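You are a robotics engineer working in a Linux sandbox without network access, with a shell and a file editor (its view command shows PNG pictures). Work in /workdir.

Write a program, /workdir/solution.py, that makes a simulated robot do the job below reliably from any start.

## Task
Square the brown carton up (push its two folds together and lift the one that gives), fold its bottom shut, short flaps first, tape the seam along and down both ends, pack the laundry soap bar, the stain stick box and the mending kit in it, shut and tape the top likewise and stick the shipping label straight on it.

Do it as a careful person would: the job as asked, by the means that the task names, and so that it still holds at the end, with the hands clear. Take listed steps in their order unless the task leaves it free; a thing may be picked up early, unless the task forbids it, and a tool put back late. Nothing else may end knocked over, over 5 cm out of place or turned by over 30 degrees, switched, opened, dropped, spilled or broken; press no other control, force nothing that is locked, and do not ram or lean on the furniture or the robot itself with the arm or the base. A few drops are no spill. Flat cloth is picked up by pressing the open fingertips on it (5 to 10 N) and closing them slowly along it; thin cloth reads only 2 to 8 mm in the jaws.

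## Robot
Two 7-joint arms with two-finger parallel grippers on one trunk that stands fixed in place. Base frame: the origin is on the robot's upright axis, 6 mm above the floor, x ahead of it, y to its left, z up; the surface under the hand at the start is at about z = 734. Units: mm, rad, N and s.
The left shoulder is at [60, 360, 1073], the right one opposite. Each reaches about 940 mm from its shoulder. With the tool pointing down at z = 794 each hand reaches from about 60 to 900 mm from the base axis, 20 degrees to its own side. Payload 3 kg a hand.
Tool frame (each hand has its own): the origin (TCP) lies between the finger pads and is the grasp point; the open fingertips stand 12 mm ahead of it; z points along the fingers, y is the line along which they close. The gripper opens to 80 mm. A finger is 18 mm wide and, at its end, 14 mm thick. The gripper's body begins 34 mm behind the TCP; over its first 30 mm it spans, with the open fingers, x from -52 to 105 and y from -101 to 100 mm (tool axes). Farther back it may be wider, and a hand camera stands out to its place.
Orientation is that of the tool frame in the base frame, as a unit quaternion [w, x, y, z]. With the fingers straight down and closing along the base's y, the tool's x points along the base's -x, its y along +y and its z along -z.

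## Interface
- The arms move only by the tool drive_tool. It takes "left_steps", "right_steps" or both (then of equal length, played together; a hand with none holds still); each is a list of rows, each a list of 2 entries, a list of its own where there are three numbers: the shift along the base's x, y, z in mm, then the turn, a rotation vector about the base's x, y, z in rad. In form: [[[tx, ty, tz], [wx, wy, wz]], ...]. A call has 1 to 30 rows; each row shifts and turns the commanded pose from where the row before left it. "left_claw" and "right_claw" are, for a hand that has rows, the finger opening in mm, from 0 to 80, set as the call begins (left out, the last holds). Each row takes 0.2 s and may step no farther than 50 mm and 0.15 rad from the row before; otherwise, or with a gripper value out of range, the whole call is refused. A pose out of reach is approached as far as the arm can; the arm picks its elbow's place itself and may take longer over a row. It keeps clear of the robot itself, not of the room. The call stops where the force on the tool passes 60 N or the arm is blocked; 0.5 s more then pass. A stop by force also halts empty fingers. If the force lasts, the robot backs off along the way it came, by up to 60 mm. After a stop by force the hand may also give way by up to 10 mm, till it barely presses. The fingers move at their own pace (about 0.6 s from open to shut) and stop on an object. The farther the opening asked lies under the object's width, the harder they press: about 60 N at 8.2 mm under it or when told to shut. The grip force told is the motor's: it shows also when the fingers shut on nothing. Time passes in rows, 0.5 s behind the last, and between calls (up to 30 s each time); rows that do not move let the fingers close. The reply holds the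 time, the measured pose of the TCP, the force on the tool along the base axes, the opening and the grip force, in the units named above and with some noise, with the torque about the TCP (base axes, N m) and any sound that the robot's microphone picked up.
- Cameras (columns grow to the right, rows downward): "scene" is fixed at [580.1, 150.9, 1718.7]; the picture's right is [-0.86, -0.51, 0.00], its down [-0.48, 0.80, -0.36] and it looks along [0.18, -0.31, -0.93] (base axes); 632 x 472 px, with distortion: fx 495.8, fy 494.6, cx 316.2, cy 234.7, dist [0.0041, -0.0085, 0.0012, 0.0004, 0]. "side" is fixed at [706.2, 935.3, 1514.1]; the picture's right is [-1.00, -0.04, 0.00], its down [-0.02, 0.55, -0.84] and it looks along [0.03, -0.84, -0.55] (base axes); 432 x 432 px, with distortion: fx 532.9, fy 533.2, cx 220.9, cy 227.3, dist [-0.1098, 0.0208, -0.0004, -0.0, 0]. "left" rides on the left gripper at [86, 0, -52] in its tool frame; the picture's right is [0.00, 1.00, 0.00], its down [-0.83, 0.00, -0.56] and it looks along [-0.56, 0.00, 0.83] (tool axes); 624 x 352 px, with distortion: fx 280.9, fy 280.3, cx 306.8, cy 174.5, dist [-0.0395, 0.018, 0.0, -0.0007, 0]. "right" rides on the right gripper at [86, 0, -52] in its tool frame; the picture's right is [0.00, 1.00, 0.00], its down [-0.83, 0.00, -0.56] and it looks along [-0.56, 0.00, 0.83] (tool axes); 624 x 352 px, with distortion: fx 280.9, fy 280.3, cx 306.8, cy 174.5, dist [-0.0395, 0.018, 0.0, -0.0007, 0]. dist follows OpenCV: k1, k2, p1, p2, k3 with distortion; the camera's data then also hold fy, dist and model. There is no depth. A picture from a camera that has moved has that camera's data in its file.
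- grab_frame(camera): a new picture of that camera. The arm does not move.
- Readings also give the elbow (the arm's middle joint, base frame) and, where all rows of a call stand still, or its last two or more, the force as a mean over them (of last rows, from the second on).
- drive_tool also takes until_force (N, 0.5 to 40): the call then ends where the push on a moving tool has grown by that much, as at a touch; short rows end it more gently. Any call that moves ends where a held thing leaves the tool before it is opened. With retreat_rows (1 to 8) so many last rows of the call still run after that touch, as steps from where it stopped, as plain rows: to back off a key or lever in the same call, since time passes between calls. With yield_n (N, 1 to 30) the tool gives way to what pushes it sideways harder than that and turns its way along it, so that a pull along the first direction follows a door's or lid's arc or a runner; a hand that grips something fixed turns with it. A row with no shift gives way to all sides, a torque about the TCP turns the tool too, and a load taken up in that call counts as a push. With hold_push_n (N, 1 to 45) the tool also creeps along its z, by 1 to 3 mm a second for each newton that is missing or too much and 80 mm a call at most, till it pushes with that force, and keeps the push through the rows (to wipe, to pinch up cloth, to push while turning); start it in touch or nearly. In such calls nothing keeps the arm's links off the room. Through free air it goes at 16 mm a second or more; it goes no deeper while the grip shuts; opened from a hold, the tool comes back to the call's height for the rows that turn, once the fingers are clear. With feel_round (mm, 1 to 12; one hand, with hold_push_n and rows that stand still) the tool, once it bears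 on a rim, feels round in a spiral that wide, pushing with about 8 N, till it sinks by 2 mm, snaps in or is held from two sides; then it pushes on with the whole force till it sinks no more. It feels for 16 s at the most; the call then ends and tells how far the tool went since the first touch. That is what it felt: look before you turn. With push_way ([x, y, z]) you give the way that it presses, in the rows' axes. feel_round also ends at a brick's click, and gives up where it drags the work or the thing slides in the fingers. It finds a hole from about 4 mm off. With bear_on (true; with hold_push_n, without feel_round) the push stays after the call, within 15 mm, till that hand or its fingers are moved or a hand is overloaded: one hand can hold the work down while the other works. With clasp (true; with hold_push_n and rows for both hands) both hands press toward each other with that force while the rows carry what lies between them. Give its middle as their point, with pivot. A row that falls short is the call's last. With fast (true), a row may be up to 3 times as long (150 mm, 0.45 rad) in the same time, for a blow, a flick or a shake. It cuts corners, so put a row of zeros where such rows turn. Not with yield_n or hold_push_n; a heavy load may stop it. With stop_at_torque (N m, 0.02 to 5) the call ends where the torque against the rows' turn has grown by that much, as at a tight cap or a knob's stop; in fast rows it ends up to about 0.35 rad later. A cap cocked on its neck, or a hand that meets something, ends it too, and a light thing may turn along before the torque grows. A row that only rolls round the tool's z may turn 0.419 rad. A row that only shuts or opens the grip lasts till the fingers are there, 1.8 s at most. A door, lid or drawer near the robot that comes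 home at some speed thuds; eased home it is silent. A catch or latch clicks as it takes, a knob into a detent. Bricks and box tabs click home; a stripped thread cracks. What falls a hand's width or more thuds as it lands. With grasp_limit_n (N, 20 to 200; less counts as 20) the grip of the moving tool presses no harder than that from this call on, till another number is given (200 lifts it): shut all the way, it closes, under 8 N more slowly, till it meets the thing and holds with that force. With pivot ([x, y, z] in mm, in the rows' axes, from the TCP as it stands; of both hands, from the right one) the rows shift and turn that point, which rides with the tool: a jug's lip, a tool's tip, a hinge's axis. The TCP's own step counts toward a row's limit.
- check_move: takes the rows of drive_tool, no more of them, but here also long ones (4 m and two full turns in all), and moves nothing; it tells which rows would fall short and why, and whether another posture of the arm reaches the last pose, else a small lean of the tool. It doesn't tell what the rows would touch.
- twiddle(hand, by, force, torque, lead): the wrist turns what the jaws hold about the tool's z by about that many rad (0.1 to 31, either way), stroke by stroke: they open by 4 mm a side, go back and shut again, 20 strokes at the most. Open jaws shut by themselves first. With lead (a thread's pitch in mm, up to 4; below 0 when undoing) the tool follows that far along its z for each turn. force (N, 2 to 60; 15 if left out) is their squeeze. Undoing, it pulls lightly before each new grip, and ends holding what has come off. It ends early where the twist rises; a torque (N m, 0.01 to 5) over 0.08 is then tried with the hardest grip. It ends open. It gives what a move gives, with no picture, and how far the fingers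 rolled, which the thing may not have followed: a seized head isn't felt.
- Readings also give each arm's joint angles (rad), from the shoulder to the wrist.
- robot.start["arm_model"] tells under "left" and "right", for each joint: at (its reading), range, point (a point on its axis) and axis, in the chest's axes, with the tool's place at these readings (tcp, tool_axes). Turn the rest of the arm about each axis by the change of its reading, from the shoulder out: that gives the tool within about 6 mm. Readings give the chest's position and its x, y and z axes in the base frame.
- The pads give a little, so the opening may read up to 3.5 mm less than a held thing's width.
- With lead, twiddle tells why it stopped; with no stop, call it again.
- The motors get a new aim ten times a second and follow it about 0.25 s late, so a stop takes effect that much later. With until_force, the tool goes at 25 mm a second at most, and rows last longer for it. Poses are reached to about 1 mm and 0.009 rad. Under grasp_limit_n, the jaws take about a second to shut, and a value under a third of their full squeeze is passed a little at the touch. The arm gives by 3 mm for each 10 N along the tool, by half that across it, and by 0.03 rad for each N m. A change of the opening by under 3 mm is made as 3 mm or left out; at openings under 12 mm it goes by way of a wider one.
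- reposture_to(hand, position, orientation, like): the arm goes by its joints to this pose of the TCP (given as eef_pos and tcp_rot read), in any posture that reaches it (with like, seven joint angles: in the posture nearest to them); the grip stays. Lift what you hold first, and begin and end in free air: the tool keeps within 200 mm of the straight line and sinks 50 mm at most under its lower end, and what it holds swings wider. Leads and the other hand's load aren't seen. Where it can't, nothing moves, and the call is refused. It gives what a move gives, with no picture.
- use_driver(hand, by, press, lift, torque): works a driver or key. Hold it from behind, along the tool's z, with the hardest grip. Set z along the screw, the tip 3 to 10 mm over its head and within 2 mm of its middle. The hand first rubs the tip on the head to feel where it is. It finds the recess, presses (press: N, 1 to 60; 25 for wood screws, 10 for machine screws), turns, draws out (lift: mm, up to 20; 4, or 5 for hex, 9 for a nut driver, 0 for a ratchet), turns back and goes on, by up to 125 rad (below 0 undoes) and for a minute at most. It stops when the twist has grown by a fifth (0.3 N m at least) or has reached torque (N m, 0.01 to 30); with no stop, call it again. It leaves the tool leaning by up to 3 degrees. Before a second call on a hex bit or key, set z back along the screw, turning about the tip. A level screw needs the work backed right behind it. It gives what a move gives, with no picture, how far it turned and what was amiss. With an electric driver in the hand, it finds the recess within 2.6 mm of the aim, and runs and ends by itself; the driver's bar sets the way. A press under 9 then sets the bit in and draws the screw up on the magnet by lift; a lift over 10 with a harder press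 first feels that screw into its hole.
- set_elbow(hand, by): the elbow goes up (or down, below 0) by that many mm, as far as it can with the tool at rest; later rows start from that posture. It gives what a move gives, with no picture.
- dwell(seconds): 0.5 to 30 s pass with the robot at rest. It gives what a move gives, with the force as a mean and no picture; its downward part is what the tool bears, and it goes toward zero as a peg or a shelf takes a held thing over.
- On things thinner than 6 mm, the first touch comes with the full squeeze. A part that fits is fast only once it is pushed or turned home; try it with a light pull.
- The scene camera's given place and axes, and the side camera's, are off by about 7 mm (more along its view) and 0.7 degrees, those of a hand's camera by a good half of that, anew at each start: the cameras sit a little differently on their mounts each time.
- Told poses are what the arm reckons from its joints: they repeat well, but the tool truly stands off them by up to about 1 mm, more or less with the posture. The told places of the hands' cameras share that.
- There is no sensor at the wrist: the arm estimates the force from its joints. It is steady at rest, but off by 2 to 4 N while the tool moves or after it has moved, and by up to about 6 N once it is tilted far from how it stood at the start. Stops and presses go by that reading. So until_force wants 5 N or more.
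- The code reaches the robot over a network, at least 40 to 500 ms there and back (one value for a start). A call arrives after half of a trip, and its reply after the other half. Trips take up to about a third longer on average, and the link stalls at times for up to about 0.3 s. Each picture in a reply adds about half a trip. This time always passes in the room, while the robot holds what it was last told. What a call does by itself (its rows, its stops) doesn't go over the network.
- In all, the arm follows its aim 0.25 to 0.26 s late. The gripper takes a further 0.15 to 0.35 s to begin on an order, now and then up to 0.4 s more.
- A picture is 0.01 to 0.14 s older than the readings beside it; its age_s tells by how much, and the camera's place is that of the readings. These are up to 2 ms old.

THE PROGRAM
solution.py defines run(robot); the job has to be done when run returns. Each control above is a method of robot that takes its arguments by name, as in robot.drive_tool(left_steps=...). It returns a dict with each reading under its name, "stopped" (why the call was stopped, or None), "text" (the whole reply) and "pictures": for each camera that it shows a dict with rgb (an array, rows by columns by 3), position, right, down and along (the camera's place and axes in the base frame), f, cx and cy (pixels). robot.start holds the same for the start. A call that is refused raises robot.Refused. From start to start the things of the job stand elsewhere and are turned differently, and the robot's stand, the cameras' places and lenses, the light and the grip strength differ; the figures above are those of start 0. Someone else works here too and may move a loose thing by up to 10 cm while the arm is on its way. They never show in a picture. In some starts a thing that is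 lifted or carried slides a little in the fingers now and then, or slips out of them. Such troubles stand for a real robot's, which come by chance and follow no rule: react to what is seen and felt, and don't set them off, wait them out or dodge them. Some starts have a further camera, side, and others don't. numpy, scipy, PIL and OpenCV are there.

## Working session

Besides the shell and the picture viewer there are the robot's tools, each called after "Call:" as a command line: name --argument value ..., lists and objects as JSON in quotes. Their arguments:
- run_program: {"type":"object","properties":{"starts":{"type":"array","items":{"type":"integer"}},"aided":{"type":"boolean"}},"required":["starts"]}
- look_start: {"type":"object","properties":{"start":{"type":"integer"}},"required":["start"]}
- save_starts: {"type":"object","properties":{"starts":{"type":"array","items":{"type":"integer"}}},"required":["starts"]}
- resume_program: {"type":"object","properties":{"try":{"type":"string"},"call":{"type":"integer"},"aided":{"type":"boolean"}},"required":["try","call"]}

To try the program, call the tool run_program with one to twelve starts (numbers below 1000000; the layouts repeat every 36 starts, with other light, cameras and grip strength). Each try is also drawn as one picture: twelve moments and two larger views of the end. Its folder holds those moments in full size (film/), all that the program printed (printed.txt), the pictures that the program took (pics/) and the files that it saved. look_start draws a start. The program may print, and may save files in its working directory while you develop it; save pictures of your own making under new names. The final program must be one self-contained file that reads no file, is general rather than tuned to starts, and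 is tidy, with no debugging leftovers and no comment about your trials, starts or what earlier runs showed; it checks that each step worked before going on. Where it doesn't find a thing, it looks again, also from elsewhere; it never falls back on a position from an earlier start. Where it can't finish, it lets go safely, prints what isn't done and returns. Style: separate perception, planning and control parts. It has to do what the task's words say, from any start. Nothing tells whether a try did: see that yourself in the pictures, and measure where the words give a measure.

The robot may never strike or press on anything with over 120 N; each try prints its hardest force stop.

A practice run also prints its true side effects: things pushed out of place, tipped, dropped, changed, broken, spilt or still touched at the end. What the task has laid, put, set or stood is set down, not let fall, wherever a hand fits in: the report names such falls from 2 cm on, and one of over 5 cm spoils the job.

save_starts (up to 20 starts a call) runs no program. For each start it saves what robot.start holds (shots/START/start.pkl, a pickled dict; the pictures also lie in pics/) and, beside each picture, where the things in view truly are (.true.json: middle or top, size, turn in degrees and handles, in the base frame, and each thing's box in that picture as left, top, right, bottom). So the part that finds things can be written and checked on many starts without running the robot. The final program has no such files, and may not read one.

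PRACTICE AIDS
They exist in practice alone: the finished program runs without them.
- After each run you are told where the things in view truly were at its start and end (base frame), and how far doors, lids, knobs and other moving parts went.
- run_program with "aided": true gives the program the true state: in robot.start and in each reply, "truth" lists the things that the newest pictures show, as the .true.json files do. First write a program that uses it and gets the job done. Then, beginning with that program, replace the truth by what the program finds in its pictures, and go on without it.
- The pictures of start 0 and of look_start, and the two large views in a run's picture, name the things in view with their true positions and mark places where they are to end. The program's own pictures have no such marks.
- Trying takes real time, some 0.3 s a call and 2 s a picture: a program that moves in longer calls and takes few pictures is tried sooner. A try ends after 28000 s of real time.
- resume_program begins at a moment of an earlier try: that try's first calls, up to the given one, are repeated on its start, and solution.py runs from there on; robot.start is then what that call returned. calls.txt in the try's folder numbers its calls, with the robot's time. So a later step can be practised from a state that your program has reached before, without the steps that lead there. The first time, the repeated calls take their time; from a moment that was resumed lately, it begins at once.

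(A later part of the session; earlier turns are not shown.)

```bash
cd /workdir && ls runs/052_start2/film runs/052_start1/film | tr '\n' ' '; python3 - <<'EOF'
import cv2,glob,numpy as np
a=cv2.imread('/workdir/runs/052_start2/film.png')[600:1000]
f=sorted(glob.glob('/workdir/runs/052_start1/film/*'))
b=np.hstack([cv2.resize(cv2.imread(x)[30:430],(640,400)) for x in f[-2:]])
cv2.imwrite('/tmp/m.png',np.vstack([a,b]))
EOF
tail -3 runs/052_start2/calls.txt | cut -c1-300; Q=1 W=190 ./lg 052_start1 "tape_cover" | head -8; Q=1 W=190 ./lg 052_start1 "^.179" | head -4
```

```text
runs/052_start1/film: 00_0s.png 01_26s.png 02_48s.png 03_72s.png 04_92s.png 05_166s.png 06_197s.png 07_236s.png 08_280s.png 09_363s.png 10_429s.png 11_479s.png  runs/052_start2/film: 00_0s.png 01_7s.png 02_13s.png 03_27s.png 04_33s.png 05_39s.png 06_47s.png 07_52s.png 08_59s.png 09_71s.png 10_77s.png 11_79s.png 43 75.2 s drive_tool
44 76.9 s drive_tool
45 79.4 s drive_tool
     tape_cover -> (1.00 1.00 1.00) 
=== STEP 6 turn the carton over call 182 real 449s cpu 26s
     flipping -> (701.2,-93.6,-11.2 -1 [35.  0. 55.] 25) 
[183] 459s travel |l 477,347,1033 F-3,1,2 g29.7 q-0.2,-0.3,0.1,2.5,0.4,1.1,0.1 |r 800,-143,1007 F2,1,2 g30.6 q0.1,1.2,0.4,0.4,-0.1,1.7,-1.6 right hand out of reach, approached as far as the 
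[184] 462s _reposture<travel repost |l 760,18,900 F-0,-1,2 g29.7 q0.1,1.2,0.2,1.0,1.4,1.5,1.4
[185] 467s _reposture<travel repost |r 712,-220,974 F2,1,0 g30.6 q-0.1,0.6,0.0,1.8,1.6,1.5,1.1
[186] 468s travel |l 759,18,899 F-1,-1,2 g29.7 q0.1,1.2,0.2,1.0,1.4,1.5,1.4 |r 712,-219,898 F1,2,1 g30.6 q-0.1,0.8,0.0,1.8,1.6,1.5,1.0
[187] 470s tumble |l 755,5,898 F0,-0,3 g29.7 |r 714,-205,899 F1,-1,0 g30.6
[179] snap<look PIC right carto:681,-178,886/-10/t90 bb=90 fb=90 lb=96 rb=95 bw=92 lw=88 rw=88
[180] 453s travel |r 829,-118,1040 F2,0,-1 q0.1,0.9,0.4,0.9,-0.5,1.2,-2.5
[181] 454s travel |r 829,-118,1040 F1,0,-0 q0.1,0.9,0.4,0.9,-0.5,1.2,-2.5
[182] snap<look PIC right carto:681,-178,886/-10/t90 leafl:977,-23,882/-94 bb=90 fb=90 lb=96 rb=95 bw=92 rw=88
```

View /tmp/m.png

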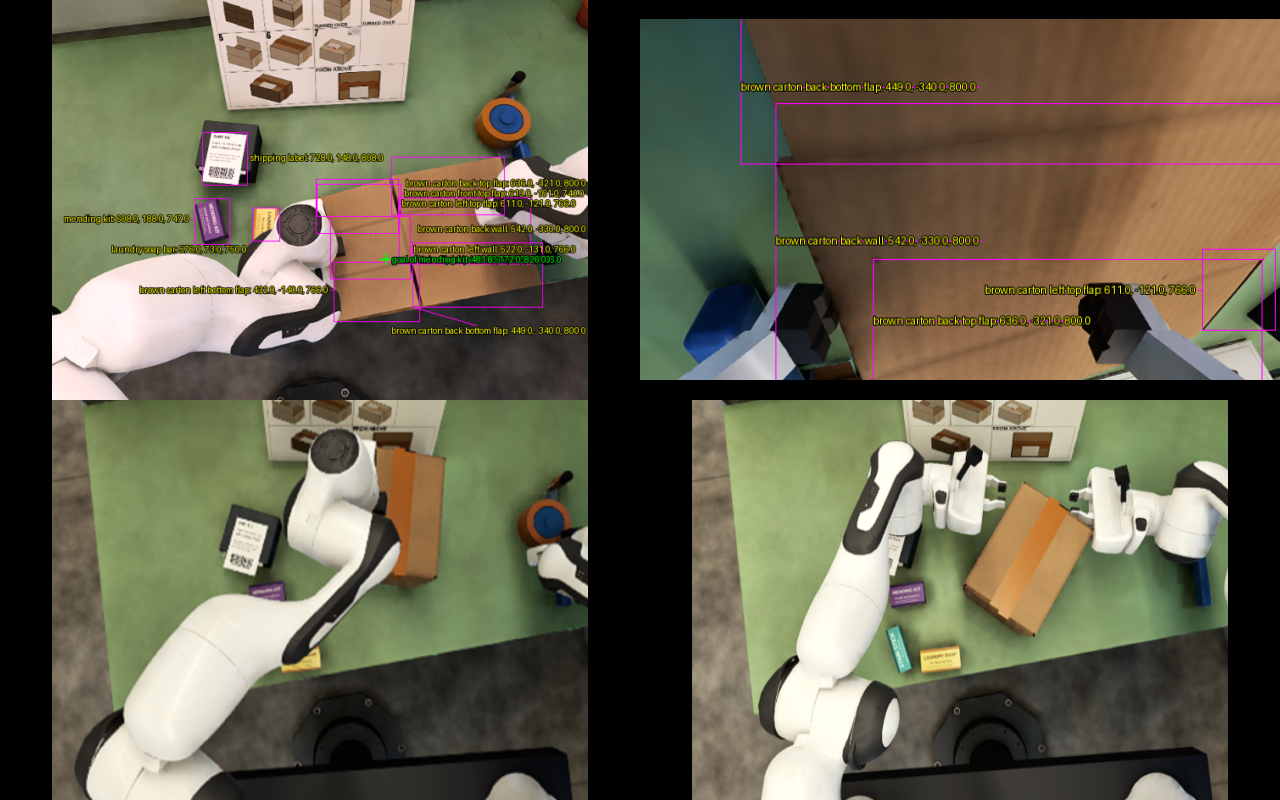

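```bash
cd /workdir && wc -l src/* && ls
```

```text
   117 src/00_head.py
   467 src/10_vision.py
   176 src/20_poses.py
   534 src/25_plan.py
   277 src/30_control.py
   425 src/40_job.py
  1996 total
build
dev
last
lg
mk
pics
runs
shots
solution.py
src
start0
tools
v
```

```bash
cd /workdir && cat src/40_job.py
```

```text
# ----------------------------------------------------------------------------
# The job
# ----------------------------------------------------------------------------

def needed(plan, what):
    if plan is None:
        raise Failure(f"no way was found to {what}")
    return plan


def both(frame, pose_of, stations):
    return {hand: [frame @ pose_of(hand, station) for station in stations] for hand in HANDS}


class Job:
    def __init__(self, robot):
        self.scene = Scene()
        self.planner = Planner(robot.start, self.scene)
        self.arms = Arms(robot, self.planner)
        self.eyes = Eyes(robot, self.arms)
        self.gun_home = None
        self.packer = None
        self.inside = None

    @property
    def carton(self):
        return self.scene.poses[CARTON]

    def steps(self):
        return [("find the things", self.eyes.survey),
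                ("square the carton up", self.square_up),
                ("stand it bottom up", self.stand_up),
                ("fold the bottom's short flaps", lambda: self.fold_short_flaps(OPEN_HEIGHT)),
                ("fold the bottom's long flaps", lambda: self.fold_long_flaps(OPEN_HEIGHT)),
                ("tape the bottom", lambda: self.tape(OPEN_HEIGHT)),
                ("turn the carton over", self.turn_over),
                ("pack the goods", self.pack),
                ("fold the top's short flaps", lambda: self.fold_short_flaps(SHUT_HEIGHT)),
                ("fold the top's long flaps", lambda: self.fold_long_flaps(SHUT_HEIGHT)),
                ("tape the top", lambda: self.tape(SHUT_HEIGHT)),
                ("stick the label on", self.stick_label)]

    # Sliding things along the table

    def drag(self, stroke, force):
        self.arms.travel(stroke, *[self.arms.parking(hand) for hand in HANDS if hand != stroke.hand], above=40)
        self.arms.go(stroke.hand, stroke.poses[0] + 3 * Z, step=8, rest=2)
        if self.arms.press(stroke.hand, force, 14):
            self.arms.shift([stroke.hand], stroke.poses[-1].p - stroke.poses[0].p, step=10)
        self.arms.shift([stroke.hand], 60 * Z, step=20)

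    def make_room(self):
        """Shifts the flat carton, and what else is in the way, till the hands fit beside its folds."""
        for _ in range(5):
            plan = self.planner.squaring([0 * X])
            if plan:
                return plan
            in_the_way, plan = self.planner.making_room()
            for name in in_the_way:
                if name == GUN:
                    self.put_gun(needed(self.planner.gun_aside(plan.strokes), "lay the tape gun aside").option, self.take_gun())
                else:
                    self.drag(needed(self.planner.dragging_aside(name, plan.strokes), f"move the {name} aside").strokes[0], 4)
                    self.eyes.seek(name)
            if not in_the_way:
                self.drag(needed(self.planner.flat_carton_press(plan.option[0]), "shift the carton").strokes[0], 6)
                self.scene.poses[CARTON] = self.carton @ Pose(plan.option[0])
            self.look_over_flat_carton()
        raise Failure("no room could be made beside the carton's folds")

    def look_over_flat_carton(self):
        self.arms.travel(*[Stroke(hand, [viewing(self.carton(0, y, 0), 0, 66, 360)]) for hand, y in zip(HANDS, (130, -270))])
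        self.eyes.update([self.eyes.snap(hand) for hand in HANDS], CARTON, GUN, *GOODS)

    # Squaring

    def square_up(self):
        for _ in range(5):
            plan = self.make_room()
            self.arms.travel(*plan.strokes[1:3], above=110)
            if not self.eyes.update([self.eyes.snap(hand) for hand in HANDS], CARTON, GUN, *GOODS):
                self.open_out(*plan.option[1:])
                return self.set_creases(plan.option[1])
        raise Failure("the things round the carton do not stay put")

    def open_out(self, x, slide):
        """Pushes the folds together and lifts the right one till the walls stand upright."""
        def folds(angles, off=0.):
            return both(self.carton, lambda hand, angle: raising(x, angle, slide, off)[hand], angles)

        self.arms.move({hand: [way[0] + 12 * Z] for hand, way in folds([2], 16).items()}, step=12)
        self.arms.move(folds([2], 16), step=4)
        self.arms.move(folds([2]), step=3)
        self.arms.move(folds(np.linspace(4, 80, 30)))
        self.scene.set_carton(self.carton @ Pose(-Y * slide), Planner.TUBE)

    def set_creases(self, x):
        """Racks the opened tube past square, one way or the other, until it rests square."""
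        arms, angle = self.arms, 80
        for hold, tolerance in ((60, 2), (90, 2.5), (120, 4), (120, 6)):
            arms.go("right", self.carton @ racking(x, angle), step=3, twist=.04)
            if angle < 90:
                self.rack_over(x, angle, hold)
            else:
                arms.go("right", *[self.carton @ racking(x, a) for a in np.linspace(angle, 90 - (angle - 90) * (hold - 90) / 30, 5)], step=8)
                arms.shift(["right"], 24 * Z, step=3)
            arms.shift(["right"], 50 * Z, step=25)
            pose, angle = needed(fit_tube(self.eyes.round_carton(80), self.carton), "see the opened carton")
            self.scene.set_carton(pose, Planner.TUBE)
            if abs(angle - 90) < tolerance:
                return
            left, right = Stroke("left", [pose @ backing(x, angle, 14)], 36), Stroke("right", [pose @ racking(x, angle, 3, 6)])
            arms.travel(left if angle < 90 else arms.parking("left"), right, above=50)
            if angle < 90:
                arms.go("left", *left.poses, pose @ backing(x, angle, 2), step=6)
            arms.go("right", *right.poses, step=10)
        raise Failure("the carton does not stay square")

    def rack_over(self, x, angle, hold):
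        arms, tube, angles = self.arms, self.carton, np.linspace(angle, 100, 9)
        arms.move({"left": [tube @ backing(x, a) for a in angles], "right": [tube @ racking(x, a) for a in angles]}, step=8)
        arms.go("left", *[arms.aim["left"] + tube.R @ away for away in (vec(0, 55, 110), vec(0, 165, 170))], step=25)
        arms.go("right", *[tube @ racking(x, a) for a in range(105, 136, 5)], step=10)
        arms.wait(hold)
        arms.go("right", *[tube @ racking(x, a, 6, 0) for a in range(130, 79, -5)], step=10)

    # Turning the carton

    def tumble(self, plan, size):
        """Clasps the carton between the hands, gives it a quarter turn and sets it down."""
        goal, way, contact, roll = plan.option
        grip = Pose(contact, turn(Y * rad(roll)))
        resting = tumbling(self.carton, goal, size, way, 0)

        def clasp(middles, off):
            return {hand: [middle @ grip @ clasping(hand, size[1] / 2 + off) for middle in middles] for hand in HANDS}

        def squeeze():
            return (self.arms.force("left") - self.arms.force("right")) @ self.carton.R[:, 1] / 2

        self.arms.travel(*plan.strokes[1:3])
        self.arms.move(clasp(resting[:1], 6), step=6, rest=2)
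        free = squeeze()
        for off in range(-5, -18, -2):
            self.arms.move(clasp(resting[:1], off), step=3, rest=2)
            if squeeze() - free > 6.5:
                break
        else:
            raise Failure("the hands do not get hold of the carton")
        self.arms.move(clasp(tumbling(self.carton, goal, size, way, 20), off), step=20, twist=.09)
        self.arms.move(clasp([resting[-1] + -1.5 * Z], off), step=3)
        self.arms.move(clasp([resting[-1] + -1.5 * Z], 22), step=5)
        self.scene.set_carton(goal, size[::-1])

    def stand_up(self):
        self.tumble(needed(self.planner.standing_up(), "stand the carton up"), Planner.TUBE)
        self.scene.set_carton(self.carton @ flat(0, 0, 0, np.pi / 2), Planner.STANDING + FLAP * Z)
        self.eyes.measure_standing(OPEN_HEIGHT, (0, 0), (0, 0))

    def turn_over(self):
        plan = needed(self.planner.flipping(0), "turn the carton over")
        self.tumble(plan, Planner.STANDING)
        self.tumble(needed(self.planner.flipping(1, plan.option[1]), "turn the carton over"), Planner.STANDING[::-1])
        self.eyes.measure_standing(SHUT_HEIGHT, (0, 0), (0, 0))
        goal, self.packer = needed(self.planner.packing_place(), "reach into the carton").option
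        self.swing_to(goal, SHUT_HEIGHT)
        self.eyes.measure_standing(SHUT_HEIGHT, (0, 0), (0, 0))

    def swing_to(self, goal, height):
        """Slides and turns the standing carton by one of its raised long flaps."""
        stroke = needed(self.planner.turning(goal, height), "turn the carton round").strokes[0]
        hand = stroke.hand
        self.arms.travel(stroke, *[self.arms.parking(other) for other in HANDS if other != hand], above=55)
        self.arms.go(hand, stroke.poses[0], step=15)
        self.arms.jaws(hand, 0, limit=25)
        self.arms.go(hand, *stroke.poses, step=18, twist=.1)
        self.arms.jaws(hand, 40)
        self.arms.shift([hand], 60 * Z, step=25)
        self.scene.poses[CARTON] = goal

    # Flaps

    def fold_short_flaps(self, height):
        """Bends each short flap far in, for as long as it takes to rest level."""
        arms, hands = self.arms, HANDS
        facing = {hand: self.planner.short_flap_facing(hand, self.carton) for hand in HANDS}

        def flaps(angles):
            return {hand: [self.carton @ on_short_flap(hand, facing[hand], height, angle) for angle in angles] for hand in hands}

        for bend, hold in ((152, 3), (158, 10), (165, 30), (168, 90)):
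            arms.travel(*[Stroke(hand, way) for hand, way in flaps((-22, 90, 160)).items()], above=60)
            arms.move(flaps([-22]), step=20)
            arms.move(flaps(np.linspace(-10, bend, 22)))
            arms.wait(hold)
            arms.move(flaps(range(140, 49, -15)))
            arms.shift(hands, 90 * Z, step=25)
            views = self.eyes.measure_standing(height, (0, 0))[1]
            hands = [hand for hand in HANDS if short_flap_angle(views, self.carton, height, SIDE[hand]) < 88]
            if not hands:
                return
        raise Failure("the short flaps do not stay folded")

    def fold_long_flaps(self, height):
        def flaps(angles, radius=55):
            return both(self.carton, lambda hand, angle: on_long_flap(hand, height, angle, radius), angles)

        self.swing_to(needed(self.planner.taping_place(height), "tape the carton").option, height)
        self.eyes.measure_standing(height, (0, 0))
        self.arms.travel(*[Stroke(hand, way, 60) for hand, way in flaps((-28, 95), 65).items()])
        self.arms.move(flaps(range(-10, 31, 8), 62), rest=2)
        self.arms.move(flaps(np.linspace(38, 97, 9)), rest=2)
        self.arms.wait(15)
        self.arms.move(flaps(range(85, 9, -15)))
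        self.arms.shift(HANDS, 60 * Z, step=25)
        self.eyes.measure_standing(height, (50, 50))

    # Tape

    def take_gun(self):
        """Grips the gun by its handle and lifts it; gives the hand's pose in the gun's frame."""
        for _ in range(5):
            plan = needed(self.planner.gun_grip(), "take the tape gun")
            self.arms.travel(plan.strokes[0])
            if self.eyes.update([self.eyes.snap("right")], GUN):
                self.gun_home = None
                continue
            grip = self.scene.poses[GUN] @ plan.option
            self.arms.go("right", grip + 45 * Z, grip, step=12)
            self.arms.jaws("right", 0)
            if 16 < self.arms.gap("right") < 28:
                self.eyes.snap("right")
                self.gun_home = self.gun_home or self.scene.poses[GUN]
                self.arms.shift(["right"], 90 * Z, step=20)
                return plan.option
            self.arms.jaws("right", 56)
            self.arms.shift(["right"], 90 * Z, step=20)
        raise Failure("the tape gun could not be gripped")

    def put_gun(self, place, hold):
        stroke = Stroke("right", [place @ hold], 22, carried(GUN_BALLS, hold.inverse()))
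        self.arms.travel(stroke, above=50, without=[GUN], twist=.11, open_jaws=False)
        self.arms.go("right", place @ hold + 10 * Z, step=12)
        self.arms.go("right", place @ hold + -1 * Z, step=3)
        self.arms.jaws("right", 56)
        self.arms.shift(["right"], 90 * Z, step=25)
        self.scene.poses[GUN] = place

    def tape(self, height):
        for _ in range(3):
            self.hold_flaps_shut(height)
            hold = self.take_gun()
            place = self.scene.poses[GUN]
            self.run_tape(height, hold)
            self.put_gun(place if height == OPEN_HEIGHT else self.gun_home, hold)
            self.arms.shift(["left"], 60 * Z, step=20)
            if self.eyes.taped(height):
                return
        raise Failure("the tape does not cover the seam and both ends")

    def hold_flaps_shut(self, height):
        arms, top = self.arms, self.carton + Z * height
        arms.travel(Stroke("left", [top @ straddling(0), top @ steadying("left", 0)]), arms.parking("right"), above=95)
        arms.go("left", top @ straddling(10), step=10)
        arms.go("left", top @ straddling(-12), step=4, rest=2)
        self.scene.set_carton(self.carton, (2 * HALF_LONG, 2 * HALF_WIDE, height))

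    def run_tape(self, height, hold):
        """Rolls the gun up the far end, along the seam and down the near end, feeling for each face, and cuts."""
        arms, top, offset = self.arms, self.carton + Z * height, np.zeros(3)

        def roll(stations, step=4):
            arms.heard = ""
            arms.go("right", *[top @ (gun_at(*station) + offset) @ hold for station in stations], step=step, twist=.05, rest=2)
            return arms.force("right") @ top.R

        def roll_till(sound, stations, what):
            for station in stations:
                roll([station])
                if sound in arms.heard:
                    return station
            raise Failure(what)

        arms.travel(self.planner.tape_stroke(self.carton, height, hold), without=[GUN], twist=.11, open_jaws=False)
        self.eyes.snap("right")
        roll(TAPE_APPROACH, 25)
        free = roll(TAPE_APPROACH[-1:])
        offset[0] = roll_till("rip", TAPE_PRESS, "the tape does not take")[0] - 4 - TAPE_UP[0][0]
        offset[:] = 0, 0, np.clip((roll(TAPE_UP) - free)[2] - 11, -12, 12) / 2.2
        arms.go("left", top @ straddling(15), top @ (straddling(40) + 80 * Y), top @ steadying("left", 25), step=20)
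        arms.go("left", top @ steadying("left", -9), step=5, rest=2)
        roll(TAPE_ALONG, 9)
        free = roll(TAPE_ROUND)
        offset[0] = np.clip((roll(TAPE_DOWN[:1]) - free)[0] + 9, -6, 8) / 1.3
        roll(TAPE_DOWN)
        roll_till("snap", TAPE_CUT, "the tape was not cut")
        roll(TAPE_LEAVE[:1])
        roll(TAPE_LEAVE[1:], 25)

    # Packing

    def pack(self):
        waiting = list(GOODS)
        self.inside = self.look_inside()
        for _ in range(20):
            names = waiting[:-1] or waiting
            plans = {name: self.planner.good_grip(self.packer, name) for name in names}
            name = next((name for name in names if plans[name]), None)
            if name is None:
                self.drag(needed(self.planner.dragging_free(self.packer, names[0]), f"take the {names[0]}").strokes[0], 4)
                self.eyes.seek(names[0])
            elif self.take_good(name, plans[name], waiting) and self.stow(name, plans[name].option[1], len(GOODS) - len(waiting)):
                waiting.remove(name)
                del self.scene.poses[name]
            if not waiting:
                return
        raise Failure("not packed: " + ", ".join(waiting))

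    def take_good(self, name, plan, loose):
        arms, hand, (end, lean, play) = self.arms, self.packer, plan.option
        arms.travel(plan.strokes[0]._replace(gap=80), *[arms.parking(other) for other in HANDS if other != hand])
        known = self.scene.poses[name]
        if self.eyes.update([self.eyes.snap(hand)], *loose):
            return False
        pose, width = self.scene.poses[name], GOODS[name][1]
        grip = flat(*pose.p, known.yaw + wrap(pose.yaw - known.yaw, np.pi) + end) @ holding_good(name, lean)

        def straddle():
            arms.go(hand, grip + 65 * Z, grip + 24 * Z, step=20, rest=1, jaws={hand: width + play})
            if arms.go(hand, grip, step=4, until_force=7):
                return False
            seen = close_up(name, pose, self.eyes.snap(hand), lifted=False)
            return bool(seen) and rows_between(seen, pose, 8, .1) < 1

        def holds(ask, least):
            arms.jaws(hand, ask)
            if arms.squeeze(hand) >= least:
                arms.go(hand, grip + 12 * Z, step=4, rest=10)
                if arms.squeeze(hand) >= .75 * least:
                    return True
                arms.go(hand, grip + Z, step=4)
            arms.jaws(hand, width + play)
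            return False

        held = False
        if straddle():
            if name == SOAP:
                held = holds(width - 2.5, 8)
            else:
                felt = arms.felt_width(hand, width, width + play)
                for least in (1.7, 1.7, 1.5, 1.3):
                    arms.go(hand, grip + 65 * Z, step=20)
                    arms.open_in_step(hand, width + play, felt - .7)
                    held = straddle() and holds(felt - .4, least)
                    if held:
                        break
        arms.go(hand, grip + 45 * Z, step=10)
        return held

    def stow(self, name, lean, count):
        hand, size = self.packer, GOODS[name]
        way = [self.carton @ pose for pose in stowing(name, count, hand)]
        load = carried(edge_balls(size, 0), holding_good(name, lean).inverse())
        self.arms.travel(Stroke(hand, way, size[1], load), without=[name], twist=.11, open_jaws=False)
        close_up(name, self.arms.pose(hand) @ holding_good(name, lean).inverse(), self.eyes.snap(hand), lifted=True)
        self.arms.go(hand, *way[:-1], step=10, rest=1)
        self.arms.go(hand, way[-1], step=3, until_force=7)
        self.arms.jaws(hand, size[1] + 7)
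        self.arms.go(hand, *way[-2:1:-1], way[2] + 60 * Z, step=12)
        before, self.inside = self.inside, self.look_inside()
        return new_in_carton(before, self.inside, self.carton, name) > .4

    def look_inside(self):
        return needed(self.eyes.look(self.carton.p, {self.packer: (0, 30, -30)}, 84, 340) or None, "look into the carton")[0]

    # Label

    def stick_label(self):
        arms = self.arms
        self.eyes.seek(LABEL)
        plan = needed(self.planner.labelling(), "take the label")
        peel = [self.scene.poses[LABEL] @ pose for pose in peeling(plan.option)]
        spot, top = self.planner.label_spot(), self.carton + Z * SHUT_HEIGHT
        lay = [spot @ pose for pose in laying(plan.option)]
        arms.travel(plan.strokes[0], arms.parking("right"))
        self.eyes.snap("left")
        arms.go("left", peel[1], step=8)
        self.eyes.snap("left")
        arms.jaws("left", 0, limit=25)
        arms.go("left", *peel[2:], step=5)
        self.eyes.snap("left")
        arms.travel(Stroke("left", lay, 0, LABEL_BALLS), twist=.1, open_jaws=False)
        self.eyes.look(spot.p + 30 * Z, {"right": (100, 80, 60)}, 50, 280)
        arms.go("left", *lay, step=4, rest=2)
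        arms.travel(Stroke("right", [top @ (steadying("right", 0) + 75 * X)]), above=40)
        arms.shift(["right"], -46 * Z, step=6, rest=2)
        arms.jaws("left", 14)
        arms.shift(["left"], -25 * lay[-1].R[:, 2], step=4)
        arms.shift(["left"], spot.R @ vec(-25, 0, 20), step=5)
        arms.shift(HANDS, 50 * Z, step=15)
        self.eyes.measure_standing(SHUT_HEIGHT)
        stroke = needed(self.planner.smoothing(self.planner.label_spot()), "press the label down").strokes[0]
        arms.travel(stroke, *[arms.parking(hand) for hand in HANDS if hand != stroke.hand], above=45)
        for pose in stroke.poses:
            arms.go(stroke.hand, pose + 25 * Z, step=20)
            arms.go(stroke.hand, pose + -5 * Z, step=6, rest=3)
            arms.go(stroke.hand, pose + 25 * Z, step=20)
        self.eyes.measure_standing(SHUT_HEIGHT)

    def withdraw(self):
        self.arms.park(*HANDS)


def run(robot):
    job = Job(robot)
    steps = job.steps()
    for done, (_, step) in enumerate(steps):
        try:
            step()
        except (Failure, robot.Refused) as trouble:
            print(f"Stopped: {trouble}. Not done: " + "; ".join(name for name, _ in steps[done:]) + ".")
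            break
    job.withdraw()
```

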